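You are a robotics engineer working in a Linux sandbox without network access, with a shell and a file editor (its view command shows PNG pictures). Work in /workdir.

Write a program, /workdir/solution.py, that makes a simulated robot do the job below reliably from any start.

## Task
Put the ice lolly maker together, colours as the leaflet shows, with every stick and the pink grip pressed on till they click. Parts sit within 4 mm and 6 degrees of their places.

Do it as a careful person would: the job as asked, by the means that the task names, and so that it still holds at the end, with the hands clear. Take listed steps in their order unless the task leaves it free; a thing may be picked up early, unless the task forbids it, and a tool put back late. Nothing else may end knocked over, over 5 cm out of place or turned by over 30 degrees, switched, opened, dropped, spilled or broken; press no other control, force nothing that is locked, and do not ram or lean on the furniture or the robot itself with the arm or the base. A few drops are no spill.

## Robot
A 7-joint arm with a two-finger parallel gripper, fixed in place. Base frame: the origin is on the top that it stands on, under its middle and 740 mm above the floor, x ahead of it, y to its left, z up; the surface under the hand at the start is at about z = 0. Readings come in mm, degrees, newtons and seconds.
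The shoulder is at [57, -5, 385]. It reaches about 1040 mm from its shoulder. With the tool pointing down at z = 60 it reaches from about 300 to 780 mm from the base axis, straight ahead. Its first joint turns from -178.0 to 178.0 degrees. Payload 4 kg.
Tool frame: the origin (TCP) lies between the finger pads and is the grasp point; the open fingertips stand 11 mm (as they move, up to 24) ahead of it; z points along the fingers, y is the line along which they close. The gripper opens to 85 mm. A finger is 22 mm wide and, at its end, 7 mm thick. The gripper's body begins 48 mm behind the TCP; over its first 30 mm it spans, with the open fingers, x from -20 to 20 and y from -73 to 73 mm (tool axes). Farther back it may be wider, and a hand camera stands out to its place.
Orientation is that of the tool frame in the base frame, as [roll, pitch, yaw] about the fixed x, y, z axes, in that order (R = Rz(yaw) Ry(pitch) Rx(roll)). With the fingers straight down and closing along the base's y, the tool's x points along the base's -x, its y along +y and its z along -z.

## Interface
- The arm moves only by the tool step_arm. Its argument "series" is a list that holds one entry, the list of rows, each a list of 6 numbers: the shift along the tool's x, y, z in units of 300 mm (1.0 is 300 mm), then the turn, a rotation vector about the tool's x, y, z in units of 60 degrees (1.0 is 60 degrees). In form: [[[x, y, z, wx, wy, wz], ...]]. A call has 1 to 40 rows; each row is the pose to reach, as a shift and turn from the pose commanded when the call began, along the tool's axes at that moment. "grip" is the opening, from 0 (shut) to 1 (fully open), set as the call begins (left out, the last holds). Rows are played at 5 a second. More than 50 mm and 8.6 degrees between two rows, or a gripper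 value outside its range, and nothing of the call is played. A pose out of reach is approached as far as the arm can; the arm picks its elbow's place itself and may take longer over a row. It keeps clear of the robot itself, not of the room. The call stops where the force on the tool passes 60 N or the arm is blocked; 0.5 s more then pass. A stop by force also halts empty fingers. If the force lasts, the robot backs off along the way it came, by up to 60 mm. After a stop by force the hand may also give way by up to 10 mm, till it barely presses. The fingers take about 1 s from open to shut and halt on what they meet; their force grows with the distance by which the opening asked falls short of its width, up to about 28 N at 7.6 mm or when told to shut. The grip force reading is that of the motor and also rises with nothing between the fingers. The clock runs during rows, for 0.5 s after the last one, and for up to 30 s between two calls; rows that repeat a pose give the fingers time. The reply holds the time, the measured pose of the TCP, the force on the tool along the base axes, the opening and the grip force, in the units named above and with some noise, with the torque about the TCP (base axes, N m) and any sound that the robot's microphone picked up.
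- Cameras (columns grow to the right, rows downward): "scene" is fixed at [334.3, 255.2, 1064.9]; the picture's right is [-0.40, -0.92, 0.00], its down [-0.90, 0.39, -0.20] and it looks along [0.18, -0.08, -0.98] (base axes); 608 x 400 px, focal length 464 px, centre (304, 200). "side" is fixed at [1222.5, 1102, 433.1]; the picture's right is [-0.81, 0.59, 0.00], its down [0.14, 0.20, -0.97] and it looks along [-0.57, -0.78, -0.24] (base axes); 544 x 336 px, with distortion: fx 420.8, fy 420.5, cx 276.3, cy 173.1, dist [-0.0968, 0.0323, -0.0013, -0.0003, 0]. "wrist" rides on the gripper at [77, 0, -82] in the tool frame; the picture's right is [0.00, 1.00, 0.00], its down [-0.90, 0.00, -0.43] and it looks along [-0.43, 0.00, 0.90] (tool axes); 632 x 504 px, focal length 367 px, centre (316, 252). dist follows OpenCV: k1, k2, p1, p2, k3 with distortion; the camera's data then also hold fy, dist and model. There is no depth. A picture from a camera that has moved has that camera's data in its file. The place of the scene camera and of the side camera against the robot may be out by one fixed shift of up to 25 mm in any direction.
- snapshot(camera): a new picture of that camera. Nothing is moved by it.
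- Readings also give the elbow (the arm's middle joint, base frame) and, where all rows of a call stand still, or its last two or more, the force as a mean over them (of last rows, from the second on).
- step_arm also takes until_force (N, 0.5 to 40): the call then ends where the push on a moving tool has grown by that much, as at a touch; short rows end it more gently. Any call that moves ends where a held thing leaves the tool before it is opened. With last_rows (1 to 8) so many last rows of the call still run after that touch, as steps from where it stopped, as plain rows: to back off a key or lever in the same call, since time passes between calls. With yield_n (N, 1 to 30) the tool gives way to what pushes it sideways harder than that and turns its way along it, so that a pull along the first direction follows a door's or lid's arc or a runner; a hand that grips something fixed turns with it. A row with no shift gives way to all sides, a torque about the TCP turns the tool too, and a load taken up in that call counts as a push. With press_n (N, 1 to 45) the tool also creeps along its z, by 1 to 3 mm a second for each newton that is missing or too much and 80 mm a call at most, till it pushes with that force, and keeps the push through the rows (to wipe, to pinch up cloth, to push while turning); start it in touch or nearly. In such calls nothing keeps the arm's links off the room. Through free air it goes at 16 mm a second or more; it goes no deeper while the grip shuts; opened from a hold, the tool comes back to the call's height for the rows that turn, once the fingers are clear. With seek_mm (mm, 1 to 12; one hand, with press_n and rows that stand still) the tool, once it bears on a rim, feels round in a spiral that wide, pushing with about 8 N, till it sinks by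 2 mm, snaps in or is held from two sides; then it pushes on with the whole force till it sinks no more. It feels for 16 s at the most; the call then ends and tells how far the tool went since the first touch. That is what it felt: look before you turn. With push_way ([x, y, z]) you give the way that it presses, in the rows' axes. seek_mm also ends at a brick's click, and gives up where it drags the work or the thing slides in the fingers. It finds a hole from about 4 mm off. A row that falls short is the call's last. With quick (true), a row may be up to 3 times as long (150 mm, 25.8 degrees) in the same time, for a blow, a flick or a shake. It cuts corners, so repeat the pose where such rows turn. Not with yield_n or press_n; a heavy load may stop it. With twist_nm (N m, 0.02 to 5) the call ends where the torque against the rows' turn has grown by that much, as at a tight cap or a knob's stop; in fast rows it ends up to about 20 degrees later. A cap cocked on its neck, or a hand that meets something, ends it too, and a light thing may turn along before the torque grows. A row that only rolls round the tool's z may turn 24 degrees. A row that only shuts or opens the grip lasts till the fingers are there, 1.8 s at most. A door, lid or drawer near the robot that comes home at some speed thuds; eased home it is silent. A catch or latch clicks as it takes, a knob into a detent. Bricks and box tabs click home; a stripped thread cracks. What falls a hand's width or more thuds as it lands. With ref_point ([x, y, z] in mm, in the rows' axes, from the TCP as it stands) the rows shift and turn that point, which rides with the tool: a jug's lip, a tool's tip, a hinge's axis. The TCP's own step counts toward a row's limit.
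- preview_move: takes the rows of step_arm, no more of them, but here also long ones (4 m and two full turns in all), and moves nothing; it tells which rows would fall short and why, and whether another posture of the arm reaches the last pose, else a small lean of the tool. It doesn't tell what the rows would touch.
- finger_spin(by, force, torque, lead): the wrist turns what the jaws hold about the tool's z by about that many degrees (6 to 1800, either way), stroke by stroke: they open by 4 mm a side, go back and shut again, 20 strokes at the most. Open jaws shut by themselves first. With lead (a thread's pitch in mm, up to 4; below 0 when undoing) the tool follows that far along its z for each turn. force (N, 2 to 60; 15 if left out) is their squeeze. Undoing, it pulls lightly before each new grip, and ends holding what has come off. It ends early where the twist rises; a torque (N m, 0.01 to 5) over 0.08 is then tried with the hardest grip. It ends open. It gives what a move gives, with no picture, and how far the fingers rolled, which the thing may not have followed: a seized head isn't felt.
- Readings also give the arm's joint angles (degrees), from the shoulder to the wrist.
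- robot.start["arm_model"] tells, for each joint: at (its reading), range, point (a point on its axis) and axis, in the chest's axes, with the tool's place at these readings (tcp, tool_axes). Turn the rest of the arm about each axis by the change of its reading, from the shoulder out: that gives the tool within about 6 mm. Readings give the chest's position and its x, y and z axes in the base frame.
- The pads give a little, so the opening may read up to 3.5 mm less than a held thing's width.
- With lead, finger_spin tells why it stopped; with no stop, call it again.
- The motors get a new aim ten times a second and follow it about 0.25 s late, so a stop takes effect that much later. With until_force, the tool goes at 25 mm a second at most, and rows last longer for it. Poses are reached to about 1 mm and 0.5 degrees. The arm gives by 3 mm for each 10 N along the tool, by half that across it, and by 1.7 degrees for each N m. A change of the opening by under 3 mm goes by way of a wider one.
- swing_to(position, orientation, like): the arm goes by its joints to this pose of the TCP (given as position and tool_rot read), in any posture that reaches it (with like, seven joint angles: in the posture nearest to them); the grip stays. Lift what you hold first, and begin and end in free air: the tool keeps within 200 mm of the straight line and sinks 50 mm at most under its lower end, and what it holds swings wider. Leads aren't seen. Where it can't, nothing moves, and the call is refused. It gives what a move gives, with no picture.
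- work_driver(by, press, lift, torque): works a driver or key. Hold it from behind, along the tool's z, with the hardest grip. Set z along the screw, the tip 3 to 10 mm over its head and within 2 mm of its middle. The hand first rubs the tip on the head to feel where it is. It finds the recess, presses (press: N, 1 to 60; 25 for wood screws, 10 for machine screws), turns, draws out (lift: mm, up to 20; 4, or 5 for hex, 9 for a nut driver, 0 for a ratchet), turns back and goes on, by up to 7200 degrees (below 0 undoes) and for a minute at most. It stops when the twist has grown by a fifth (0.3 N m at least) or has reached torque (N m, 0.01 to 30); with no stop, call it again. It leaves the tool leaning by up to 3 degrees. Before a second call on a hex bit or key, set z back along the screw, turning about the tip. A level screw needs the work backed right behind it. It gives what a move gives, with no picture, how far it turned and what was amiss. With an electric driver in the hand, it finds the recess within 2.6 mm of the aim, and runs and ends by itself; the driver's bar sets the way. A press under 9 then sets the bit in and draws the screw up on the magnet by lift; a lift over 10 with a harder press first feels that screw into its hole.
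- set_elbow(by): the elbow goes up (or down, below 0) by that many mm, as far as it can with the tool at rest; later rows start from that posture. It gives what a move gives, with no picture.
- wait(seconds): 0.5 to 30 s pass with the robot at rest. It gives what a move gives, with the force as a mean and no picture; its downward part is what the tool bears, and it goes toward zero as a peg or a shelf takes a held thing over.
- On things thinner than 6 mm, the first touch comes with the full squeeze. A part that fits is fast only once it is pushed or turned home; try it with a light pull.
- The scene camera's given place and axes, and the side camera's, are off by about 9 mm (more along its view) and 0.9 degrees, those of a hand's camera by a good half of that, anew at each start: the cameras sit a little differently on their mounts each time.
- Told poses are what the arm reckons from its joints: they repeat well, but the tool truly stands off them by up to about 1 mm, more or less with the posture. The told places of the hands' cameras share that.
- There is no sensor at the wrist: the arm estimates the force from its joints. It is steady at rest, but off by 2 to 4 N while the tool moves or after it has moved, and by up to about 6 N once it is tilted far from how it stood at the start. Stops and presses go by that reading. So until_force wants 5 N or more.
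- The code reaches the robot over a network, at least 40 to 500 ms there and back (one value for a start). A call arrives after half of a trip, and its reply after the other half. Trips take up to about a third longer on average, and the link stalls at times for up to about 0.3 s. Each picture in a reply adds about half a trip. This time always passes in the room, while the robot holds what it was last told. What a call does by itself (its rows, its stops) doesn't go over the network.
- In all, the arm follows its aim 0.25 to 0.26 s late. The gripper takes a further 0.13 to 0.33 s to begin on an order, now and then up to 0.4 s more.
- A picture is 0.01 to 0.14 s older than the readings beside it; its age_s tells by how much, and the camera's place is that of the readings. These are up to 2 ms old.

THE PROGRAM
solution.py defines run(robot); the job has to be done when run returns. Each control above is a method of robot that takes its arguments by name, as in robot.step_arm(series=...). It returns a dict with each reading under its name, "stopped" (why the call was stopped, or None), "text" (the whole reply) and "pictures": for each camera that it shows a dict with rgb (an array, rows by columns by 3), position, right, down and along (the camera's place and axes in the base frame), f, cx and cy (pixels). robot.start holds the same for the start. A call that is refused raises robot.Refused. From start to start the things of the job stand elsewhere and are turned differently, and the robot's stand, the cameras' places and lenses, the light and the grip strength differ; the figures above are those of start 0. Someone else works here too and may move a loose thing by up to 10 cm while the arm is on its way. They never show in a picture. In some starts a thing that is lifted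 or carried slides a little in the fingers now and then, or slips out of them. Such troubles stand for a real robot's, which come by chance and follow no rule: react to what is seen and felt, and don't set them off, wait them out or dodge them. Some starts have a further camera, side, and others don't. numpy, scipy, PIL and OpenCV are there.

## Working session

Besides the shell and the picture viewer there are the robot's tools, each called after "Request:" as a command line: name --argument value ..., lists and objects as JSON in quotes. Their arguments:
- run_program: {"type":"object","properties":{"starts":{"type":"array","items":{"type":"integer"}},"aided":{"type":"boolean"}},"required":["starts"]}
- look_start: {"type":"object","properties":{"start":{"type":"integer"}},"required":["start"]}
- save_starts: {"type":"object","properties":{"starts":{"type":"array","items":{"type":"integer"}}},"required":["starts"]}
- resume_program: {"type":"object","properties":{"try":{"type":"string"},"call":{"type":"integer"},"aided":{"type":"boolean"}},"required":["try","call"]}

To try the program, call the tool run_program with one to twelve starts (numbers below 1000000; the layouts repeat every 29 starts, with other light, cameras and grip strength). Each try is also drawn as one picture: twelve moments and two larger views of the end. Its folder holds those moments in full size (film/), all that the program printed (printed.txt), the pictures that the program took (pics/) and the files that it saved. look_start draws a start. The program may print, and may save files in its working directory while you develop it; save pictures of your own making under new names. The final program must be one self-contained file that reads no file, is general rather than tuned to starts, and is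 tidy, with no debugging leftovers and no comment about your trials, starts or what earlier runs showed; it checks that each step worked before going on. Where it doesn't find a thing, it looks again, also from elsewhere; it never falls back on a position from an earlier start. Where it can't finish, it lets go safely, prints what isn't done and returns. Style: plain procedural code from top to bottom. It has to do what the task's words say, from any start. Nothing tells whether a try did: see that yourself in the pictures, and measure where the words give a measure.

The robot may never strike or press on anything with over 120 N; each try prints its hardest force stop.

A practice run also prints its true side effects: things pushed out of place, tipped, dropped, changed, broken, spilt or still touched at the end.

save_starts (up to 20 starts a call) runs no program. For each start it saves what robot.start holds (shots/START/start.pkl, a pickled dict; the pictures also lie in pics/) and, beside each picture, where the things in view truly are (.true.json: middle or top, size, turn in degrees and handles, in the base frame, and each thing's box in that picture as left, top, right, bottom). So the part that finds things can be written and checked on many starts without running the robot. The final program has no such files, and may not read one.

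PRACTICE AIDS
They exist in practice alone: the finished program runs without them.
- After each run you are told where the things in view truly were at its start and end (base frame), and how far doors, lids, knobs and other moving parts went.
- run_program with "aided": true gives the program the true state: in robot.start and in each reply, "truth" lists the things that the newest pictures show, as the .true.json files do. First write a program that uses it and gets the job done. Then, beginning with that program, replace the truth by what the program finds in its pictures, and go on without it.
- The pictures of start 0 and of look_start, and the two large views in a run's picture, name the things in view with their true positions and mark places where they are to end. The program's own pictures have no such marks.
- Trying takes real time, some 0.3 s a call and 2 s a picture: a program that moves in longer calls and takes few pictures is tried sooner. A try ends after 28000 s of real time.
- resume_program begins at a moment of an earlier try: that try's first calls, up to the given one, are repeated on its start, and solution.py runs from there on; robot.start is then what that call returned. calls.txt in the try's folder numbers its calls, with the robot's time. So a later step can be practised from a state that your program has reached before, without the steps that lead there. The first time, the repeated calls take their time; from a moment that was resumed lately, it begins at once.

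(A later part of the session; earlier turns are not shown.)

```bash
cd /workdir && cat src/p3_motion.py
```

```text
# ---------------------------------------------------------------- the arm

SHOULDER = np.array([60.0, 0.0, 385.0])
UPPER_ARM, FOREARM, HAND = 420.8, 314.3, 309.5
JOINT_LOW = np.array([-175, -126, -175, 2, -175, -117, -175])
JOINT_HIGH = np.array([175, 126, 175, 145, 175, 117, 175])
JOINT_COMFORT = np.array([20, 15, 20, 8, 20, 15, 25])
SWIVELS = np.radians(np.arange(-80, 81, 20))
POINT_DOWN = about("x", 180)


def hand_pose(position, heading, lean=0):
    """The hand pointing down, its camera toward the heading and the fingers leaning that way."""
    return shifted(about("z", heading) @ about("y", np.negative(lean)) @ POINT_DOWN, position)


def ball_joint(turns):
    """Both sets of z-y-z angles of rotation matrices, with the last axis reversed as the arm has it."""
    first = np.arctan2(turns[..., 1, 2], turns[..., 0, 2])
    last = -np.arctan2(turns[..., 2, 1], -turns[..., 2, 0])
    bend = np.arccos(np.clip(turns[..., 2, 2], -1, 1))
    return np.stack([first, bend, last], -1), np.stack([first + np.pi, -bend, last + np.pi], -1)


def postures(poses):
    """Joint angles for each pose, each swivel of the elbow and each of four branches; NaN beyond reach."""
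    wrist = (poses[:, :3, 3] - HAND * poses[:, :3, 2] - SHOULDER)[:, None]
    span = norm(wrist, axis=-1, keepdims=True)
    out = wrist / span
    above = unit(UP - out[..., 2:] * out)
    side = np.cos(SWIVELS)[:, None] * above + np.sin(SWIVELS)[:, None] * np.cross(out, above)
    rise = np.arccos(np.clip((UPPER_ARM ** 2 + span ** 2 - FOREARM ** 2) / (2 * UPPER_ARM * span), -1, 1))
    upper = np.cos(rise) * out + np.sin(rise) * side
    fore = unit(wrist - UPPER_ARM * upper)
    hinge = np.cross(side, out)
    elbow = np.arccos(np.clip((upper * fore).sum(-1, keepdims=True), -1, 1))
    elbow[np.broadcast_to(span > UPPER_ARM + FOREARM - 4, elbow.shape)] = np.nan
    upper_axes = np.stack([np.cross(hinge, upper), hinge, upper], -1)
    fore_axes = np.stack([np.cross(hinge, fore), hinge, fore], -2)
    hand_axes = fore_axes @ (poses[:, None, :3, :3] * [-1, -1, 1])
    angles = np.stack([np.concatenate([shoulder, elbow, hand * [-1, 1, 1]], -1)
                       for shoulder in ball_joint(upper_axes) for hand in ball_joint(hand_axes)], 2)
    return (np.degrees(angles) + 180) % 360 - 180


def strain(joints):
    """A cost for joints near their ends; infinite past them."""
    room = np.minimum(joints - JOINT_LOW, JOINT_HIGH - joints)
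    cost = 6 * np.square(np.maximum(1 - room / JOINT_COMFORT, 0)).sum(-1)
    return np.where((room > JOINT_COMFORT / 5).all(-1), cost, np.inf)


def choose_postures(paths, start=None):
    """For each path of poses, the joints along it in the easiest posture, and that posture's cost."""
    count, length = paths.shape[:2]
    every = postures(paths.reshape(-1, 4, 4)).reshape(count, length, len(SWIVELS), 4, 7)
    every = np.nan_to_num(every, nan=1e3)
    chain, jump = [every[:, 0]], 0
    for index in range(1, length):
        steps = abs(every[:, index, :, None] - chain[-1][:, :, :, None]).max(-1)
        chain.append(np.take_along_axis(every[:, index], steps.argmin(-1)[..., None], 2))
        jump = np.maximum(jump, steps.min(-1))
    chain = np.stack(chain, 3)
    cost = strain(chain).max(-1) + np.where(jump > 45, np.inf, np.maximum(jump - 20, 0) / 5)
    cost = cost + 1.5 * np.square(SWIVELS)[:, None] + abs(chain[..., 0, 2]) / 120
    if start is not None:
        cost = cost + abs(chain[..., 0, :] - start).max(-1) / 120
    best = cost.reshape(count, -1).argmin(1)
    pick = np.arange(count), best // 4, best % 4
    return chain[pick], cost[pick]


def arm_chain(joints):
    """The places of the elbow and the wrist, and the tool's pose."""
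    q = np.moveaxis(joints, -1, 0)
    upper = shifted(about("z", q[0]) @ about("y", q[1]), SHOULDER) @ frame((0, -11.75, 0)) @ about("z", -q[2])
    elbow = upper @ frame((0, 12.8, UPPER_ARM)) @ about("y", q[3])
    wrist = elbow @ about("z", -q[4]) @ frame((0, 0, FOREARM)) @ about("y", q[5])
    return elbow[..., :3, 3], wrist[..., :3, 3], wrist @ about("z", 180 - q[6]) @ frame((0, 0, HAND))


# ---------------------------------------------------------------- moving

class Trouble(Exception):
    """A step didn't go as planned."""


def obstacles(cell, without=()):
    """The boxes of everything that is known, but for the things named."""
    boxes = list(ROBOT_FOOT)
    if "board" in cell:
        boxes += placed(cell["board"], BOARD + BENCH) + placed(cell["leaflet"], LEAFLET)
    else:
        boxes.append(block((-2000, 2000), (-2000, 2000), (-200, 0)))
    for name, pose in cell["poses"].items():
        if name not in without:
            boxes += placed(pose, shape_of(name)["boxes"])
    return boxes


def note(cell, reply, aim):
    """Keeps the readings of a reply and the pose that the arm is now told to hold."""
    tool = frame(reply["position"])
    tool[:3, :3] = Rotation.from_euler("xyz", reply["tool_rot"], degrees=True).as_matrix()
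    short = reply["stopped"] or "out of reach" in reply["text"]
    cell.update(tool=tool, aim=tool if short or aim is None else aim, joints=np.array(reply["joint angles"]),
                opening=reply["opening"], force=np.array(reply.get("mean force", reply["wrist_force"])))
    cell["clicked"] |= any(line.startswith("heard") and ("snap" in line or "click" in line)
                           for line in reply["text"].splitlines())
    return not short


def move(cell, pose, step=45, rest=1, **options):
    """Moves the tool in a straight line; tells whether it got there without a stop."""
    change = twist(inv(cell["aim"]) @ pose)
    count = int(np.clip(np.ceil(max(norm(change[:3]) / step, norm(change[3:]) / 8)), 1, 40 - rest))
    shares = np.r_[np.arange(1, count + 1) / count, np.ones(rest)]
    rows = np.outer(shares, change / [300, 300, 300, 60, 60, 60])
    return note(cell, cell["robot"].step_arm(series=[rows.tolist()], **options), pose)


def set_fingers(cell, opening):
    move(cell, cell["aim"], rest=0, grip=float(np.clip(opening / FULL_OPENING, 0, 1)))


def hand_and_load(cell):
    """The balls of the hand and of what it holds, in the tool frame."""
    balls = hand_balls(min(cell["opening"], FULL_OPENING))
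    if cell["held"]:
        name, pose = cell["held"]
        skin = apply(pose, shape_of(name)["skin"])
        balls = np.vstack([balls, np.c_[skin, np.full(len(skin), 8 if kind_of(name) == "deck" else 3)]])
    return balls


def between(first, last, step):
    return np.linspace(first, last, 2 + int(abs(last - first).max() / step))


def swing_room(cell, first, last, boxes):
    """The least clearance of the hand, its load and the arm as the joints turn evenly."""
    elbow, wrist, tool = arm_chain(between(first, last, 2.5))
    balls = hand_and_load(cell)
    links = np.linspace(elbow, wrist, 5, axis=1)
    return min(clearance(apply(tool, balls[:, :3]), balls[:, 3], boxes).min(),
               clearance(links, 55, boxes[len(ROBOT_FOOT) - 1:]).min())


def swing(cell, pose, joints, splits=3):
    """Goes to the pose by the joints, in two halves where the robot refuses the whole."""
    orientation = Rotation.from_matrix(pose[:3, :3]).as_euler("xyz", degrees=True)
    try:
        reply = cell["robot"].swing_to(position=pose[:3, 3].tolist(), orientation=orientation.tolist(),
                                       like=joints.tolist())
    except cell["robot"].Refused as refusal:
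        if not splits:
            raise Trouble(f"the arm finds no way: {refusal}") from None
        middle = (cell["joints"] + joints) / 2
        swing(cell, arm_chain(middle)[2], middle, splits - 1)
        swing(cell, pose, joints, splits - 1)
        return
    if not note(cell, reply, pose) or norm(cell["tool"][:3, 3] - pose[:3, 3]) > 8:
        cell["aim"] = cell["tool"]
        raise Trouble(f"the arm stopped on its way: {reply['stopped']}")


def exits(cell, pose, joints, boxes):
    """Poses straight above or behind a pose that the hand can slide to, with their joints and distances."""
    found = [(pose, joints, 0)]
    balls = hand_and_load(cell)
    room = min(clearance(apply(pose, balls[:, :3]), balls[:, 3], boxes) - 1, 4)
    for way in (UP, unit(UP - pose[:3, 2])):
        last = joints
        for distance in (40, 80, 120, 160):
            steps = np.array([shifted(pose, way * (distance - back)) for back in (30, 20, 10, 0)])
            options = np.nan_to_num(postures(steps[-1:]).reshape(-1, 7), nan=1e3)
            cost = abs(options - last).max(1) + strain(options)
            if cost.min() > 35 or clearance(apply(steps, balls[:, :3]), balls[:, 3], boxes).min() < room:
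                break
            last = options[cost.argmin()]
            found.append((steps[-1], last, distance))
    return found


def find_route(cell, pose, joints, boxes):
    """Where to slide out to, which postures to swing through, and where to slide in from."""
    def raised(q):
        return np.array([q[0] - 0.5 * q[2], 12, 0, 85, 0, 80, q[6]])

    starts, ends = exits(cell, cell["aim"], cell["joints"], boxes), exits(cell, pose, joints, boxes)
    pairs = sorted(((a, b) for a in starts for b in ends), key=lambda pair: pair[0][2] + pair[1][2])
    rooms = {}

    def room(first, last):
        key = first.tobytes(), last.tobytes()
        if key not in rooms:
            rooms[key] = swing_room(cell, first, last, boxes)
        return rooms[key]

    for margin in (22, 10):
        for lift_first, lift_last in ((0, 0), (1, 0), (0, 1), (1, 1)):
            vias = [raised(cell["joints"])] * lift_first + [raised(joints)] * lift_last
            for start, end in pairs:
                stops = [start[1]] + vias + [end[1]]
                if all(room(q, q) > margin for q in stops) and all(
                        room(a, b) > margin for a, b in zip(stops, stops[1:])):
                    return start, vias, end
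    raise Trouble("no clear way for the arm")


def travel(cell, pose, joints):
    """Takes the hand to a pose through free air."""
    start, vias, end = find_route(cell, pose, joints, obstacles(cell))
    if start[2] and not move(cell, start[0], rest=0):
        raise Trouble("the hand stopped as it rose")
    for via in vias:
        swing(cell, arm_chain(via)[2], via)
    swing(cell, end[0], end[1])
    if end[2] and not move(cell, pose, step=30):
        raise Trouble("the hand stopped as it came down")
```

```bash
cd /workdir && cat src/p4_look.py
```

```text
# ---------------------------------------------------------------- looking round

NEUTRAL, WOOD = ("grey", "white"), ("walnut", "oak")


def marks(patches, spacing):
    """Sample points of flat patches, each with a row of scores for the colour classes seen there."""
    points, scores = [], []
    random = np.random.default_rng(0)
    for pose, x, y, fitting, clashing in patches:
        count = int(np.ceil((x[1] - x[0]) * (y[1] - y[0]) / spacing ** 2))
        points.append(apply(pose, np.c_[random.uniform(*x, count), random.uniform(*y, count), np.zeros(count)]))
        row = [(name in fitting) - (name in clashing) for name in LABELS]
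        scores.append(np.tile(row, (count, 1)))
    return np.vstack(points), np.vstack(scores)


def board_marks(spacing):
    def level(z):
        return frame((0, 0, z))

    top = [((-415, 415), (-140, -110)), ((-125, 130), (25, 140)), ((305, 415), (-110, 140)), ((130, 305), (115, 140)),
           ((-135, -115), (-110, 20)), ((115, 135), (-110, 20))]
    round_it = [((-415, 415), (-175, -145)), ((-415, 415), (145, 165)), ((420, 450), (-140, 140)),
                ((-450, -420), (-140, 140))]
    return marks([(level(20), x, y, ["walnut"], NEUTRAL + ("oak",)) for x, y in top]
                 + [(level(0), x, y, ["oak"], ["walnut"]) for x, y in round_it]
                 + [(level(24), (-108, 108), (-115, 11), NEUTRAL + ("pale",), WOOD),
                    (level(50), (-250, -135), (-105, 125), NEUTRAL, WOOD),
                    (level(80), (140, 295), (-88, 108), NEUTRAL, WOOD),
                    (level(24), (-405, -280), (-70, 110), ["pale"], NEUTRAL)], spacing)


def rack_marks():
    """Points just inside and just outside the racks' rims."""
    points, scores = [], []
    row = np.array([name in NEUTRAL for name in LABELS], float)
    for ring in SHAPES["racks"]["rims"]:
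        for first, last in zip(ring, np.roll(ring, -1, 0)):
            line = np.linspace(first, last, 2 * int(norm(last - first) / 8) + 1)[1::2]
            for inward in (3, 8, -3, -8):
                points.append(line + inward * np.cross(UP, unit(last - first)))
                scores.append(np.tile(np.sign(inward) * row, (len(line), 1)))
    return np.vstack(points), np.vstack(scores)


def leaflet_marks():
    inside = [((-210, 210), (0, 25)), ((-210, -185), (25, 200)), ((185, 210), (25, 200))]
    outside = [((-235, -210), (0, 120)), ((210, 235), (0, 120)), ((-235, 235), (-25, 0))]
    return marks([(LEAFLET_FACE, x, y, NEUTRAL, WOOD) for x, y in inside]
                 + [(LEAFLET_FACE, x, y, WOOD, NEUTRAL) for x, y in outside], 11)


def best_match(views, samples, centre, xs, ys, headings):
    """The pose round the centre at which the samples fit the views best, and its mean score."""
    points, scores = samples
    offsets = grid(xs, ys, [0]) @ centre[:3, :3].T
    best = -np.inf, centre
    for heading in headings:
        pose = centre @ about("z", heading)
        places = (apply(pose, points) + offsets[:, None]).astype(np.float32)
        total = sum(scores[np.arange(len(points)), labels_at(view, project(view, places)[0])].mean(1)
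                    for view in views)
        if total.max() > best[0]:
            best = total.max(), shifted(pose, offsets[total.argmax()])
    return best[1], best[0]


def span(reach, step):
    return np.arange(-reach, reach + step / 2, step)


def white_balance(view, board):
    """The gains that make the stand white."""
    points = apply(board @ STAND_ON_BOARD, grid(span(80, 8), span(40, 8), [4]))
    pixels = project(view, points)[0]
    colours = np.stack([lookup(view["picture"]["rgb"][..., k], pixels) for k in range(3)], -1).astype(float)
    plain = (colours.min(1) > np.maximum(0.75 * colours.max(1), 40)) & (colours.max(1) < 250)
    if plain.sum() < 30:
        return np.ones(3)
    white = np.median(colours[plain] / colours[plain].mean(1, keepdims=True), 0)
    return np.array([0.985, 1.005, 1.01]) / white


def snapshot(cell):
    """A view from the hand camera, with the fingers marked in it."""
    picture = cell["robot"].snapshot(camera="wrist")["pictures"]["wrist"]
    return hand_view(cell, picture, cell["opening"])


def hand_view(cell, picture, opening):
    view = make_view(picture, cell["gains"], cell["mount_error"])
    view.update(tool=view["told"] @ inv(cell["mount"]), opening=opening)
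    cover_fingers(view, view["tool"], opening)
    return view


def scene_view(cell):
    picture = cell["robot"].snapshot(camera="scene")["pictures"]["scene"]
    return make_view(picture, cell["scene_gains"], cell["scene_error"])


def viewpoint(cell, point, distance, earlier=(), new_heading=False, things=None):
    """A pose and joints from which the hand camera sees the point well, and unlike the earlier views."""
    choices = grid(np.arange(0, 360, 15), (-20, -5, 10, 25, 40, 55), (distance, distance + 50, distance + 100))
    poses = hand_pose((0, 0, 0), choices[:, 0], choices[:, 1])
    cameras = poses @ cell["mount"]
    sight = cameras[:, :3, :3] @ unit(np.array([0, -0.14, 1]))
    poses = shifted(poses, point - sight * choices[:, 2:] - cameras[:, :3, 3])
    joints, cost = choose_postures(poses[:, None], cell["joints"])
    cost += (choices[:, 2] - distance) / 40 + 6 * (1 + sight[:, 2])
    for view in earlier:
        angle = np.degrees(np.arccos(np.clip(sight @ unit(point - view["camera"][:3, 3]), -1, 1)))
        cost += np.maximum(35 - angle, 0) / 7
        if new_heading:
            cost += 2.5 * np.maximum(poses[:, :3, 1] @ view["tool"][:3, 1] + 0.3, 0)
    balls, boxes = hand_and_load(cell), obstacles(cell)
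    cost[clearance(apply(poses, balls[:, :3]), balls[:, 3], boxes) < 32] = np.inf
    cost[poses[:, 2, 3] < cell["lowest_look"]] = np.inf
    if things is not None:
        blockers = obstacles(cell, things[0])
        for index in np.argsort(cost)[:60]:
            eye = (poses[index] @ cell["mount"])[:3, 3]
            cost[index] += 12 * hidden(things[1], eye, blockers).mean() - 12
    order = [index for index in np.argsort(cost)[:4] if np.isfinite(cost[index])]
    return [(poses[index], joints[index, 0]) for index in order]


def look(cell, point, distance, earlier=(), **options):
    """Goes to where the point can be seen and takes a picture."""
    for pose, joints in viewpoint(cell, point, distance, earlier, **options):
        try:
            travel(cell, pose, joints)
        except Trouble:
            continue
        return snapshot(cell)
    raise Trouble("no place to look from")


def calibrate(cell, views, reaches):
    """Fits the board's pose and the hand camera's mounting error to the racks; gives the share of edges that fit."""
    spread = np.array([50, 50, 0.5, 0.02, 0.02, 10, 5, 5, 5, 0.6, 0.6, 0.6])
    neutral = [LABEL[name] for name in NEUTRAL]
    blockers = placed(cell["board"] @ STAND_ON_BOARD, SHAPES["stand"]["boxes"])
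    for name, pose in cell["poses"].items():
        blockers += placed(pose, shape_of(name)["boxes"])
    for reach in reaches:
        rows, errors = [], []
        for view in views:
            view["camera"] = view["told"] @ cell["mount_error"]
            points, error, slopes = edge_errors(view, SHAPES["racks"], cell["board"], blockers, neutral, reach)
            rows.append(np.c_[twist_rows(points, slopes, cell["board"]), -twist_rows(points, slopes, view["camera"])])
            errors.append(error)
        rows, errors = np.vstack(rows), np.concatenate(errors)
        drift = np.r_[0, 0, cell["board"][2, 3], twist(inv(level_pose(cell["board"])) @ cell["board"])[3:5], 0,
                      twist(cell["mount_error"])]
        step = robust_step(rows, errors, max(0.5, reach / 4), drift, spread)
        cell["board"] = cell["board"] @ frame(step[:3], step[3:6])
        cell["mount_error"] = cell["mount_error"] @ frame(step[6:9], step[9:])
    for view in views:
        view["camera"] = view["told"] @ cell["mount_error"]
    errors = np.concatenate([colour_border(view, *outline(view, SHAPES["racks"], cell["board"], blockers)[1:3],
                                           neutral, 1) for view in views])
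    return np.isfinite(errors).sum() / max(len(errors), 100)


def place_board(cell, views):
    """Refines the board's pose, and matches it afresh where that doesn't fit."""
    if calibrate(cell, views, (10, 7, 5, 3)) < 0.55 or len(views) == 1:
        cell["mount_error"] = np.eye(4)
        for view in views:
            view["camera"] = view["told"]
        board = shifted(level_pose(cell["board"]), -cell["board"][2, 3] * UP)
        cell["board"], _ = best_match(views, rack_marks(), board, span(68, 4), span(68, 4), span(3, 1.5))
        calibrate(cell, views, (14, 10, 7, 5, 3))


def level_pose(pose):
    """The upright pose with the same position and heading."""
    return frame(pose[:3, 3], (0, 0, np.degrees(np.arctan2(pose[1, 0], pose[0, 0]))))


def board_in_scene(picture):
    """The board's pose as the scene camera has it, how well it fits, and that camera's gains."""
    view = make_view(picture)
    middle = unproject(view, view["centre"][None], 0)[0]
    board, _ = best_match([view], board_marks(36), frame(middle), span(450, 22.5), span(450, 22.5), range(0, 360, 6))
    gains = white_balance(view, board)
    board, score = best_match([make_view(picture, gains)], board_marks(12), board, span(24, 4), span(24, 4), span(6, 1))
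    return board, score, gains


def find_leaflet(cell, views):
    samples = leaflet_marks()
    rough, _ = best_match(views, samples, cell["board"] @ frame((-30, 290, 0)), span(220, 20), span(80, 10), span(20, 5))
    cell["leaflet"], _ = best_match(views, samples, rough, span(16, 4), span(10, 2.5), span(4, 1))


def survey(cell):
    """Finds the board, the stand and the leaflet, and calibrates the cameras on them; gives the views taken."""
    picture = cell["robot"].start["pictures"]["scene"]
    board, score, gains = board_in_scene(picture)
    for turn in (-40, 80):
        if score > 0.4:
            break
        aside = np.array([cell["joints"][0] + turn, 0, 0, 95, 0, 80, cell["joints"][6]])
        travel(cell, arm_chain(aside)[2], aside)
        again = cell["robot"].snapshot(camera="scene")["pictures"]["scene"]
        board, score, gains, picture = max([(board, score, gains, picture), (*board_in_scene(again), again)],
                                           key=lambda found: found[1])
    if score < 0.2:
        raise Trouble("the drying board isn't in sight")
    cell.update(board=board, scene_gains=gains)
    find_leaflet(cell, [make_view(picture, gains)])
    cell["poses"]["white stand"] = board @ STAND_ON_BOARD

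    first = look(cell, spot(board, (0, -20, 50)), 370)
    cell["board"], _ = best_match([first], board_marks(10), board, span(60, 4), span(60, 4), span(4, 1))
    cell["gains"] = white_balance(first, cell["board"])
    cell["poses"].clear()
    views = [hand_view(cell, first["picture"], first["opening"])]
    place_board(cell, views)
    cell["leaflet"] = cell["board"] @ inv(board) @ cell["leaflet"]
    for x, y, fresh in ((-250, 10, True), (-220, 10, False), (0, 50, False), (250, 10, True), (310, 0, False)):
        point = spot(cell["board"], (x, y, 50))
        views.append(look(cell, point, 310, views[:1] if x == 0 else views[-1:], new_heading=not fresh))
        place_board(cell, views)
    if calibrate(cell, views, (4, 3, 2, 2, 2)) < 0.45:
        raise Trouble("the hand camera's pictures don't fit the racks")
    cell["scene_error"] = inv(told_camera(picture)) @ cell["board"] @ inv(board) @ told_camera(picture)
    find_leaflet(cell, views + [make_view(picture, gains, cell["scene_error"])])
    cell["poses"]["white stand"] = fit_pose(views, "white stand", cell["board"] @ STAND_ON_BOARD, [], (2, 2, 2),
                                            (1, 1, 0.1, 0.03, 0.03, 0.5))
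    cell["lowest_look"] = 0
    return views


def new_cell(robot):
    """All that the program knows; the rest is added as it is seen."""
    cell = dict(robot=robot, poses={}, views={}, held=None, clicked=False, lowest_look=215,
                gains=np.ones(3), mount_error=np.eye(4))
    note(cell, robot.start, None)
    cell["mount"] = inv(cell["tool"]) @ told_camera(robot.start["pictures"]["wrist"])
    return cell
```

```bash
cd /workdir && cat src/p4b_find.py
```

```text
# ---------------------------------------------------------------- recognising parts

def attitudes(name):
    """Orientations that cover the ways in which a part may stand or lie."""
    if kind_of(name) == "deck":
        return about("z", np.arange(0, 180, 5))
    found = [about("z", np.arange(0, 180, 12))]
    for lean in (25, 50, 70, 88, 103, 118, 135, 158, 180):
        headings = np.linspace(0, 360, 1 + int(24 * np.sin(np.radians(lean))), endpoint=False)
        found += [about("z", headings) @ about("x", lean) @ about("z", roll) for roll in range(0, 180, 30)]
    return np.concatenate(found)


def slots(cell, name):
    """The poses that a part has in its rack and in the lolly maker."""
    found = []
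    if kind_of(name) == "stick":
        found += [cell["board"] @ frame((*hole, 80)) for hole in STICK_HOLES + STICK_RACK]
    if kind_of(name) == "mould":
        found += [cell["board"] @ frame((*hole, BOARD_TOP), (0, 0, 90)) for hole in MOULD_HOLES + MOULD_RACK]
    base, seat = seat_of(name)
    return found + ([cell["poses"][base] @ seat] if base in cell["poses"] else [])


def furniture_depths(cell, view):
    """The depth of the fixed things at every fourth pixel."""
    if "depths" not in view:
        rows, columns = (np.arange(0, size + 2, 4) for size in view["labels"].shape)
        rays = rays_of(view, grid(rows, columns)[:, ::-1])
        view["depths"] = first_hit(view["camera"][:3, 3], rays, obstacles(cell, STEPS)).reshape(len(rows), -1)
    return view["depths"]


def evidence(cell, views, name, points, blur):
    """How much the views speak for each point lying within the part; blur is in mm."""
    worth = np.zeros(len(LABELS), np.float32)
    worth[[LABEL[colour] for colour in WOOD + NEUTRAL]] = -1.5
    worth[LABEL["other"]] = -0.5
    worth[LABEL[colour_of(name)]] = 1
    total = np.zeros(len(points), np.float32)
    for view in views:
        pixels, depth = project(view, points)
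        sigma = np.clip(blur * view["focal"] / np.median(depth), 0.5, 30)
        in_sight = (depth > 20) & (depth < lookup(furniture_depths(cell, view), pixels / 4) + 3)
        total += in_sight * lookup(cv2.GaussianBlur(worth[view["labels"]], (0, 0), sigma), pixels)
    return total


def spaced(points, scores, distance, count):
    """The indices of the best points that keep this distance from each other."""
    picks, scores = [], np.array(scores, float)
    while len(picks) < count and np.isfinite(scores).any():
        picks.append(int(scores.argmax()))
        scores[norm(points - points[picks[-1]], axis=1) < distance] = -np.inf
    return picks


def sightings(cell, views, name, count=7):
    """The places where the views show most of a part's colour, the likeliest first."""
    points = [np.zeros((0, 3))]
    for view in views:
        pixels = 4 * np.argwhere(view["labels"][::4, ::4] == LABEL[colour_of(name)])[:, ::-1]
        pixels = pixels[::1 + len(pixels) // 1500]
        points += [unproject(view, pixels, z) for z in range(8, 140, 8)]
    points = np.vstack(points)
    local = apply(inv(cell["board"]), points)
    on_bench = (abs(local[:, 0]) < 800) & (local[:, 1] > BENCH_Y[0]) & (local[:, 1] < BENCH_Y[1] + 90)
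    points = points[on_bench]
    points = points[clearance(points[:, None], 0, obstacles(cell, STEPS), 5) > 2]
    if not len(points):
        return points
    size = np.ptp(shape_of(name)["skin"], axis=0).max()
    scores = evidence(cell, views, name, points, size / 20) - points[:, 2] / 1000
    return points[spaced(points, np.where(scores > 0, scores, -np.inf), size / 2, count)]


def guesses(cell, views, name, place, count=5):
    """The poses near a place in which the part's surface keeps best within its colour in all views."""
    shape = shape_of(name)
    skin = shape["skin"] - shape["core"]
    radius = norm(skin, axis=1).max()
    voxel, half = radius / 18, 36
    points = place + grid(*[np.arange(-half, half + 1)] * 3) * voxel
    volume = evidence(cell, views, name, points, 2.5)
    likely = np.flatnonzero(volume > -0.5)
    volume[likely[clearance(points[likely, None], 0, obstacles(cell, STEPS), 1) < -voxel / 2]] = -2
    strides = np.array([(2 * half + 1) ** 2, 2 * half + 1, 1])

    def indices(offsets):
        return np.rint(offsets / voxel).astype(np.int32) @ strides

    def rate(poses):
        offsets = np.clip(apply(poses, skin) - place, -half * voxel, half * voxel)
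        return volume[len(volume) // 2 + indices(offsets)].mean(-1)

    cores = grid(*[span(16, 2)] * 3) * voxel
    cores = cores[np.argsort(norm(cores, axis=1) / radius - volume[len(volume) // 2 + indices(cores)])[:300]]
    turns = attitudes(name)
    scores = volume[len(volume) // 2 + indices(cores)[:, None, None] + indices(apply(turns, skin))].mean(-1)
    poses = shifted(turns, place + cores[scores.argmax(0)])
    poses = poses[spaced(feature(poses), scores.max(0), 0.45 * radius, 4 * count)]
    random = np.random.default_rng(0)
    for size in (1, 0.7, 0.5, 0.35, 0.25):
        nudges = random.normal(size=(120, 6)) * size * np.repeat([voxel * 1.3, 3 if radius > 100 else 9], 3)
        nudges[0] = 0
        trials = poses[:, None] @ frame(nudges[:, :3], nudges[:, 3:])
        poses = trials[np.arange(len(poses)), rate(trials).argmax(1)]
    return poses[spaced(feature(poses), rate(poses), 0.3 * radius, count)] @ frame(np.negative(shape["core"]))


def feature(poses):
    """Coordinates in which like poses lie close together, also if they are half a turn apart."""
    across = (poses[:, :3, 0, None] * poses[:, None, :3, 0]).reshape(-1, 9)
    return np.c_[poses[:, :3, 3], 50 * poses[:, :3, 2], 30 * across]


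def floor_under(cell, point):
    x, y, _ = spot(inv(cell["board"]), point)
    return cell["board"][2, 3] + (BOARD_TOP if abs(x) < BOARD[0][1][0] and abs(y) < BOARD[0][1][1] else 0)


def lengths_of(views, name, pose, blockers):
    return np.array([agreement(view, name, pose, blockers) for view in views])


def in_slots(cell, views, name):
    """Fitted poses in the slots that show the part's colour, each with the trust that it deserves."""
    poses, skin = np.array(slots(cell, name)).reshape(-1, 4, 4), shape_of(name)["skin"]
    tops = apply(poses, skin[skin[:, 2] >= np.median(skin[:, 2])])
    for pose, top in zip(poses, tops):
        if evidence(cell, views, name, top, 0).mean() > 0.3:
            yield fit_pose(views, name, pose, obstacles(cell, STEPS), (4, 3, 2), (1.5, 1.5, 0.7, 1, 1, 2)), 1.2


def near_place(cell, views, name, place):
    """Fitted poses near a place, each with the trust that it deserves."""
    shape, blockers, reaches = shape_of(name), obstacles(cell, STEPS), (11, 9, 7, 6, 5, 4, 3)
    for guess in guesses(cell, views, name, place):
        pose = fit_pose(views, name, guess, blockers, reaches)
        resting = -5 < clearance(apply(pose, shape["skin"]), 0, obstacles(cell, [name])) < 7
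        yield pose, (1.0 if kind_of(name) == "stick" else 0.9) * (1.0 if resting else 0.6)
        if kind_of(name) != "stick":
            upright = level_pose(pose @ frame(shape["core"])) @ frame(np.negative(shape["core"]))
            upright[2, 3] = floor_under(cell, upright[:3, 3])
            yield fit_pose(views, name, upright, blockers, reaches, (20, 20, 0.7, 0.3, 0.3, 25)), 1.1


def recognise(cell, views, name, loose=True):
    """The pose that the views bear out best, or None."""
    for view in views:
        furniture_depths(cell, view)
    views = [without_twin(view, name) for view in views]
    blockers = obstacles(cell, STEPS)
    searches = [in_slots(cell, views, name)]
    if loose:
        searches += [near_place(cell, views, name, place) for place in sightings(cell, views, name)]
    best = (70 if loose else 200), None
    for search in searches:
        for pose, trust in search:
            good, bad = lengths_of(views, name, pose, blockers).sum(0)
            if trust * good - 1.5 * bad > best[0] and good > 2 * bad:
                best = trust * good - 1.5 * bad, pose
        if best[0] > 280:
            break
    return best[1]
```

```bash
cd /workdir && cat src/p5_plan.py; cat t_plan.py; cat dv.py; cat run_survey.py; cat t_rec.py
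```

```text
# ---------------------------------------------------------------- choosing grasps

# For each way to hold a part: the hand's heading in the part's frame, the width, the half breadth and the
# heights of the faces that are held, the heights aimed at, and a cost.
HOLDS = {
    "deck": [(90, 40, 8, (5, 25), (14,), 0), (0, 22.2, 17, (5, 25), (14,), 0)],
    "mould": [(0, 27.7, 14, (68, 80), (74,), 0), (90, 50.1, 5, (68, 80), (74,), 0.5),
              (90, 41.5, 4, (30, 60), (45,), 5), (0, 22.7, 10, (30, 60), (45,), 5)],
    "stick": [(0, 12, 7, (6, 39), (15, 21, 27), 0), (90, 24.3, 1, (6, 39), (15, 21, 27), 0.3),
              (90, 52, 6, (0, 4), (2,), 4), (90, 12.4, 0.5, (-48, -8), (-22, -38), 8),
              (0, 2, 6, (-48, -8), (-22, -38), 8)],
    "grip": [(0, 22, 17, (2, 41), (24, 32), 0), (0, 18.2, 30, (44, 52), (48,), 0.5),
             (90, 72, 4, (44, 52), (48,), 2), (90, 40, 8, (2, 36), (14,), 3)],
}
ENTRY = {"deck": 62, "mould": 78, "stick": 66, "grip": 36}
STANDOFF, RELEASE_GAP = 70, 8
GRASPS = {}


def grasp_set(hands, widths, costs):
    """Hand poses in a part's frame with their widths and costs."""
    return dict(hand=np.array(hands), width=np.array(widths, float), cost=np.array(costs, float))


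def chosen(table, index):
    return {key: column[index] for key, column in table.items()}


def hand_room(grasps, pose, gap, offsets, boxes):
    """The least clearance of each grasp's hand, opened by the gap, along offsets from the part's pose."""
    rooms = np.zeros(len(grasps["width"]))
    offsets = np.broadcast_to(offsets, (len(rooms),) + np.shape(offsets)[-2:])
    for width in np.unique(grasps["width"]):
        same = grasps["width"] == width
        balls = hand_balls(min(width + gap, FULL_OPENING))
        points = apply(pose @ grasps["hand"][same], balls[:, :3])[:, None] + offsets[same][:, :, None]
        rooms[same] = clearance(points, balls[:, 3], boxes, 10).min(1)
    return rooms


def grasps_of(name):
    """All the grasps in which the pads cover enough of a part and the hand keeps clear of it."""
    if kind_of(name) not in GRASPS:
        found = []
        for heading, width, half, heights, aims, cost in HOLDS[kind_of(name)]:
            most = 50 if kind_of(name) == "deck" else 128
            choices = grid((heading, heading + 180), span(most, 8), aims, (-2, 0.5, 3, 6, 10, 14))
            hands = hand_pose(np.outer(choices[:, 2], UP), choices[:, 0], choices[:, 1])
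            hands = hands @ frame(np.outer(choices[:, 3] - fingertip(width), UP))
            face = apply(about("z", heading), grid(np.linspace(-half, half, 9), [0], np.linspace(*heights, 25)))
            x, _, z = np.moveaxis(apply(inv(hands), face), -1, 0)
            covered = (abs(x) < PAD_WIDTH / 2) & (z < fingertip(width)) & (z > fingertip(width) - PAD_LENGTH)
            weights = covered / np.maximum(covered.sum(1, keepdims=True), 1)
            extent = np.sqrt(np.maximum(weights @ np.square(face).sum(1) - np.square(weights @ face).sum(1), 0))
            costs = cost + 8 * np.square(np.maximum(1 - extent / 7, 0)) + np.square(choices[:, 1] / 60)
            costs += 3 * np.maximum(1 - covered.mean(1) / 0.6, 0) + norm((weights @ face)[:, :2], axis=1) / 4
            grasps = grasp_set(hands, np.full(len(hands), width), costs)
            clear = hand_room(grasps, np.eye(4), 3, [[0, 0, 0]], shape_of(name)["boxes"]) > 1.2
            found.append(chosen(grasps, clear & (extent > 2.5)))
        GRASPS[kind_of(name)] = {key: np.concatenate([grasps[key] for grasps in found]) for key in found[0]}
    return GRASPS[kind_of(name)]


def path_cost(cell, name, grasps, pose, gap, offsets, margin):
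    """A cost for how near each grasp's hand comes to other things along the offsets; infinite if too near."""
    offsets = np.broadcast_to(offsets, (len(grasps["width"]),) + np.shape(offsets)[-2:])
    floors = placed(cell["board"], [BOARD[0], BENCH[0]])
    others = [box for box in obstacles(cell, [name]) if not any(np.allclose(box[0], low[0]) for low in floors)]
    cost = np.zeros(len(offsets))
    for steps in (slice(0, 1), slice(1, None)):
        for boxes, least, ample in ((floors, 1.5, 3), (others, margin, 9)):
            open_ = np.flatnonzero(np.isfinite(cost))
            if len(open_) and offsets[:, steps].size:
                room = hand_room(chosen(grasps, open_), pose, gap, offsets[open_, steps], boxes)
                near = np.where(room < least, np.inf, 4 * np.square(np.maximum(1 - room / ample, 0)))
                cost[open_] = np.maximum(cost[open_], near)
    return cost


def arm_cost(cell, paths, cost):
    """Adds the cost of the easiest posture along each path of hand poses; also gives the joints."""
    joints, cost = np.zeros(paths.shape[:2] + (7,)), cost.copy()
    open_ = np.flatnonzero(np.isfinite(cost))
    if len(open_):
        joints[open_], extra = choose_postures(paths[open_])
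        elbow, wrist, _ = arm_chain(joints[open_])
        links = np.linspace(elbow, wrist, 5, axis=2)
        room = clearance(links, 55, obstacles(cell)[len(ROBOT_FOOT) - 1:]).min(1)
        cost[open_] += np.where(room > 10, extra, np.inf)
    return cost, joints


def ways_out(cell, name, pose):
    """Paths of offsets along which a part can be taken from where it lies, the simplest first."""
    if tilt(pose) < 8:
        return [np.outer(np.linspace(0, ENTRY[kind_of(name)] + 10, 7), UP)]
    skin, boxes = apply(pose, shape_of(name)["skin"]), obstacles(cell, [name])
    least = min(clearance(skin, 0, boxes), 1.5) - 1
    slides = [spot(about("z", angle), (length, 0, 0)) + 4 * UP
              for length in (12, 28, 48, 75) for angle in range(0, 360, 30)]
    found = []
    for slide in [0 * UP] + slides:
        path = np.vstack([np.linspace(0 * UP, slide, 16), np.linspace(slide, slide + 70 * UP, 16)[1:]])
        if clearance(skin + path[:, None], 0, boxes).min() > least:
            found.append(path[::5])
    return found[:6]


def taking(cell, name, pose, grasps, margin):
    """For each grasp, the best way to take the part from this pose: a table with a cost column."""
    count = len(grasps["width"])
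    hands = pose @ grasps["hand"]
    plans = dict(grasps, cost=np.full(count, np.inf), gap=np.zeros(count), way_in=np.zeros((count, 3)),
                 way_out=np.zeros((count, 7, 3)))
    own = placed(pose, shape_of(name)["boxes"])
    shut = grasps["cost"] + path_cost(cell, name, grasps, pose, 0, [[0, 0, 0]], margin)
    for gap, upright, extra in ((18, False, 0), (18, True, 0.5), (9, False, 1.5), (9, True, 2)):
        open_ = np.flatnonzero(shut + extra < plans["cost"])
        way = np.tile(UP, (len(open_), 1)) if upright else -hands[open_, :3, 2]
        offsets = way[:, None] * np.array([0, 8, 18, 30, 48, STANDOFF])[:, None]
        cost = shut[open_] + extra + path_cost(cell, name, chosen(grasps, open_), pose, gap, offsets, margin)
        cost[hand_room(chosen(grasps, open_), pose, gap, offsets, own) < 1] = np.inf
        better = cost < plans["cost"][open_]
        plans["cost"][open_[better]], plans["gap"][open_[better]] = cost[better], gap
        plans["way_in"][open_[better]] = offsets[better, -1]
    leaving = np.full(count, np.inf)
    for rank, path in enumerate(ways_out(cell, name, pose)):
        open_ = np.flatnonzero(np.isfinite(plans["cost"]) & (leaving > 1 + rank))
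        cost = rank + path_cost(cell, name, chosen(grasps, open_), pose, 0, path[1:], margin) / 2
        better = cost < leaving[open_]
        leaving[open_[better]], plans["way_out"][open_[better]] = cost[better], path
    offsets = np.stack([plans["way_in"], 0 * plans["way_in"], plans["way_out"][:, 3], plans["way_out"][:, -1]], 1)
    paths = shifted(np.repeat(hands[:, None], 4, 1), offsets)
    plans["cost"], joints = arm_cost(cell, paths, plans["cost"] + leaving)
    return dict(plans, joints=joints[:, 0])


def putting(cell, name, goal, grasps, margin):
    """For each grasp, the best way to bring the part down onto the goal or its twin: a table with a cost column."""
    count = len(grasps["width"])
    plans = dict(cost=np.full(count, np.inf), goal=np.zeros((count, 4, 4)), joints=np.zeros((count, 7)))
    offsets = np.outer(np.linspace(0, ENTRY[kind_of(name)], 5), UP)
    for twin in (goal, goal @ about("z", 180)):
        cost = path_cost(cell, name, grasps, twin, RELEASE_GAP, offsets, margin)
        paths = shifted(np.repeat((twin @ grasps["hand"])[:, None], 2, 1), offsets[[-1, 0]])
        cost, joints = arm_cost(cell, paths, cost + np.where(np.isfinite(grasps["cost"]), 0, np.inf))
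        better = cost < plans["cost"]
        plans["cost"][better], plans["goal"][better], plans["joints"][better] = cost[better], twin, joints[better, 0]
    return plans


def fit_for_seat(cell, name, margin):
    """The grasps with which a part can be put in its place, with that cost added."""
    base, seat = seat_of(name)
    grasps = grasps_of(name)
    grasps = chosen(grasps, np.isin(grasps["width"], [hold[1] for hold in HOLDS[kind_of(name)] if hold[5] < 3]))
    goal = shifted(cell["poses"][base] @ seat, (2 if kind_of(name) == "mould" else 0) * UP)
    cost = grasps["cost"] + putting(cell, name, goal, grasps, margin)["cost"]
    return chosen(dict(grasps, cost=cost), np.isfinite(cost))


def best_of(plans):
    """The cheapest row of a table, or None."""
    return chosen(plans, plans["cost"].argmin()) if np.isfinite(plans["cost"]).any() else None
from dv import *
import time
def describe(pl,pose):
    H=pl['hand']; T=pose@H
    lean=np.degrees(np.arccos(-H[2,2]))*np.sign(H[2,0]+1e-9)
    return f"w{pl['width']:.0f} lean {lean:4.0f} world {180-tilt(T):3.0f} gap {pl['gap']:.0f} cost {pl['cost']:.1f} slide {norm(pl['way_out'][3,:2]):.0f} J {pl['joints'].round().astype(int).tolist()}"
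def run(s):
    cell,views,scene=load_survey(s); cell['poses'].update(pickle.load(open(f'surveys2/{s}_poses.pkl','rb')))
    out=[]; t=time.time()
    for name in STEPS:
        pose=cell['poses'][name]
        G=fit_for_seat(cell,name,2)
        pl=best_of(taking(cell,name,pose,G,2)) if len(G['cost']) else None
        if pl is None or pl['cost']>12 or VERBOSE:
            anyp=best_of(taking(cell,name,pose,grasps_of(name),2))
            leans=np.degrees(np.arccos(-G['hand'][:,2,2]))
            out.append(f"{s:2d} {name:13s} tilt {tilt(pose):3.0f} seat {len(G['cost']):4d} max {leans.max(initial=0):3.0f} | "+(describe(pl,pose) if pl else 'NO DIRECT; any: '+(describe(anyp,pose) if anyp else 'NONE')))
        base,seat=seat_of(name); cell['poses'][name]=cell['poses'][base]@seat
    return '\n'.join(out+[f'{s} {time.time()-t:.1f}s'])
VERBOSE=len(sys.argv)==2
if __name__=='__main__':
    from multiprocessing import Pool
    for k in HOLDS: print(k,len(grasps_of('x '+k)['cost']))
    with Pool(2) as p:
        for r in p.imap(run,[int(a) for a in sys.argv[1:]] or range(29)): print(r.rstrip(),flush=True)
"offline helpers for the solution"
import sys,json,glob,importlib,pickle; sys.path.insert(0,'/workdir')
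from solution import *
import solution as S
from sheet import sheet
np.set_printoptions(suppress=True,precision=2,linewidth=200)
def pic(f):
    j=json.load(open(f[:-4]+'.json')); j={k:np.array(v) if isinstance(v,list) else v for k,v in j.items()}; j['rgb']=cv2.imread(f)[:,:,::-1].copy(); return j
PAL=np.array([(0,0,0),(0,0,255),(0,140,255),(0,255,255),(0,200,0),(255,60,0),(200,0,140),(200,130,255),(255,230,130),(120,120,120),(255,255,255),(20,45,80),(90,150,170),(60,60,0)],np.uint8)
def labim(v): return PAL[v['labels']]
def bgr(v,g=1.5): return np.ascontiguousarray(np.clip(v['rgb'][:,:,::-1]*g,0,255).astype(np.uint8))
def draw(v,items,s=1.25,box=None,g=1.5,blockers=()):
    im=bgr(v,g); x0,y0,x1,y1=box or (0,0,im.shape[1],im.shape[0])
    im=cv2.resize(im[y0:y1,x0:x1],None,fx=s,fy=s,interpolation=cv2.INTER_CUBIC)
    for sh,T in items:
        P,px,n,cr=outline(v,sh,T,list(blockers),3,True)
        for q in px: cv2.circle(im,(int((q[0]+.5-x0)*s*16-8),int((q[1]+.5-y0)*s*16-8)),10,(255,255,0),-1,cv2.LINE_AA,4)
    return im
a=np.radians(25.5); MOUNT=frame((77,0.3,-81.6)); MOUNT[:3,:3]=np.array([[0,1,0],[-np.cos(a),0,-np.sin(a)],[-np.sin(a),0,np.cos(a)]]).T

class FakeRobot:
    class Refused(Exception): pass
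def load_survey(s):
    d=pickle.load(open(f'/workdir/surveys2/{s}.pkl','rb'))
    cell=d['cell']; cell['robot']=None
    views=[hand_view(cell,v['picture'],v['opening']) for v in d['views']]
    return cell,views,d['scene']
def show_part(views,name,pose,f='v/a.png',half=70,s=2,centre=None):
    ims=[]
    for v in views:
        c=centre if centre is not None else spot(pose,shape_of(name)['core'])
        px,d=project(v,np.array([c])); x,y=px[0].round().astype(int)
        if not(0<x<632 and 0<y<504): continue
        x0=int(np.clip(x-half,0,632-2*half)); y0=int(np.clip(y-half,0,504-2*half)); box=(x0,y0,x0+2*half,y0+2*half)
        a=draw(v,[(shape_of(name),pose)],s,box); b=cv2.resize(labim(v)[y0:y0+2*half,x0:x0+2*half],None,fx=s,fy=s,interpolation=0)
        ims.append(np.vstack([a,b]))
    im=np.hstack(ims)
    if f: cv2.imwrite(f,im)
    return im
def vcat(ims,f='v/a.png'):
    w=max(i.shape[1] for i in ims); cv2.imwrite(f,np.vstack([np.pad(i,((0,4),(0,w-i.shape[1]),(0,0))) for i in ims]))


def run(robot):
    import pickle, time
    t0 = time.time()
    cell = new_cell(robot)
    log = []
    orig = robot.snapshot
    try:
        views = survey(cell)
    except Trouble as e:
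        print("TROUBLE", e)
        return
    print("mount_error", twist(cell["mount_error"]).round(2), "board", twist(cell["board"]).round(2))
    print("stand", twist(inv(cell["board"] @ STAND_ON_BOARD) @ cell["poses"]["white stand"]).round(2))
    print("leaflet", twist(inv(cell["board"]) @ cell["leaflet"]).round(1), "gains", cell["gains"].round(3))
    print("cal", calibrate(cell, views, (2,)), "real", round(time.time() - t0, 1), "cpu", round(time.process_time(), 1))
    reply = robot.wait(seconds=0.5)
    print("t", reply["t"])
    keep = {k: v for k, v in cell.items() if k != "robot"}
    pickle.dump(dict(cell=keep, views=[dict(picture=v["picture"], opening=v["opening"]) for v in views],
                     scene=robot.start["pictures"]["scene"]), open("survey.pkl", "wb"))
from dv import *
import tr,time
CZ=dict(stick=-6.5,mould=40,grip=28,deck=13)
def tname(n): return {'pale deck':'pale blue deck plate','pink grip':'pink carrying grip'}.get(n,n.replace(' ',' lolly '))
def run(s):
    cell,views,scene=load_survey(s); T=tr.truth(s); out=[]; t=time.time()
    for v in views: v['poses']=cell['poses']
    for name in STEPS:
        pose=recognise(cell,views,name,False)
        if pose is not None: cell['poses'][name]=pose
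    for name in STEPS:
        pose=cell['poses'].get(name)
        if pose is None: pose=recognise(cell,views,name)
        if pose is None: out.append(f'   {name}: NOT FOUND'); continue
        cell['poses'][name]=pose
        L=lengths_of([without_twin(v,name) for v in views],name,pose,obstacles(cell,STEPS))
        tt=T.get(tname(name))
        c=spot(pose,(0,0,CZ[kind_of(name)]))
        e=norm(c-tt['centre']) if tt else -1; et=abs(tilt(pose)-tt.get('tilt',0)) if tt else -1
        if e>3.2 or et>4 or (L[:,0]>50).sum()<2 or L[:,0].sum()<2.5*L[:,1].sum(): out.append(f'   {name}: err {e:.1f} tilt {tilt(pose):.0f} ({et:.0f}) good {L[:,0].round().astype(int)} bad {L[:,1].round().astype(int)}')
    pickle.dump(cell['poses'],open(f'surveys2/{s}_poses.pkl','wb'))
    return f'{s} {time.time()-t:.1f}s\n'+'\n'.join(out)
if __name__=='__main__':
    from multiprocessing import Pool
    cv2.setNumThreads(1)
    with Pool(2) as p:
        for r in p.imap(run,[int(a) for a in sys.argv[1:]] or range(29)): print(r.rstrip(),flush=True)
```

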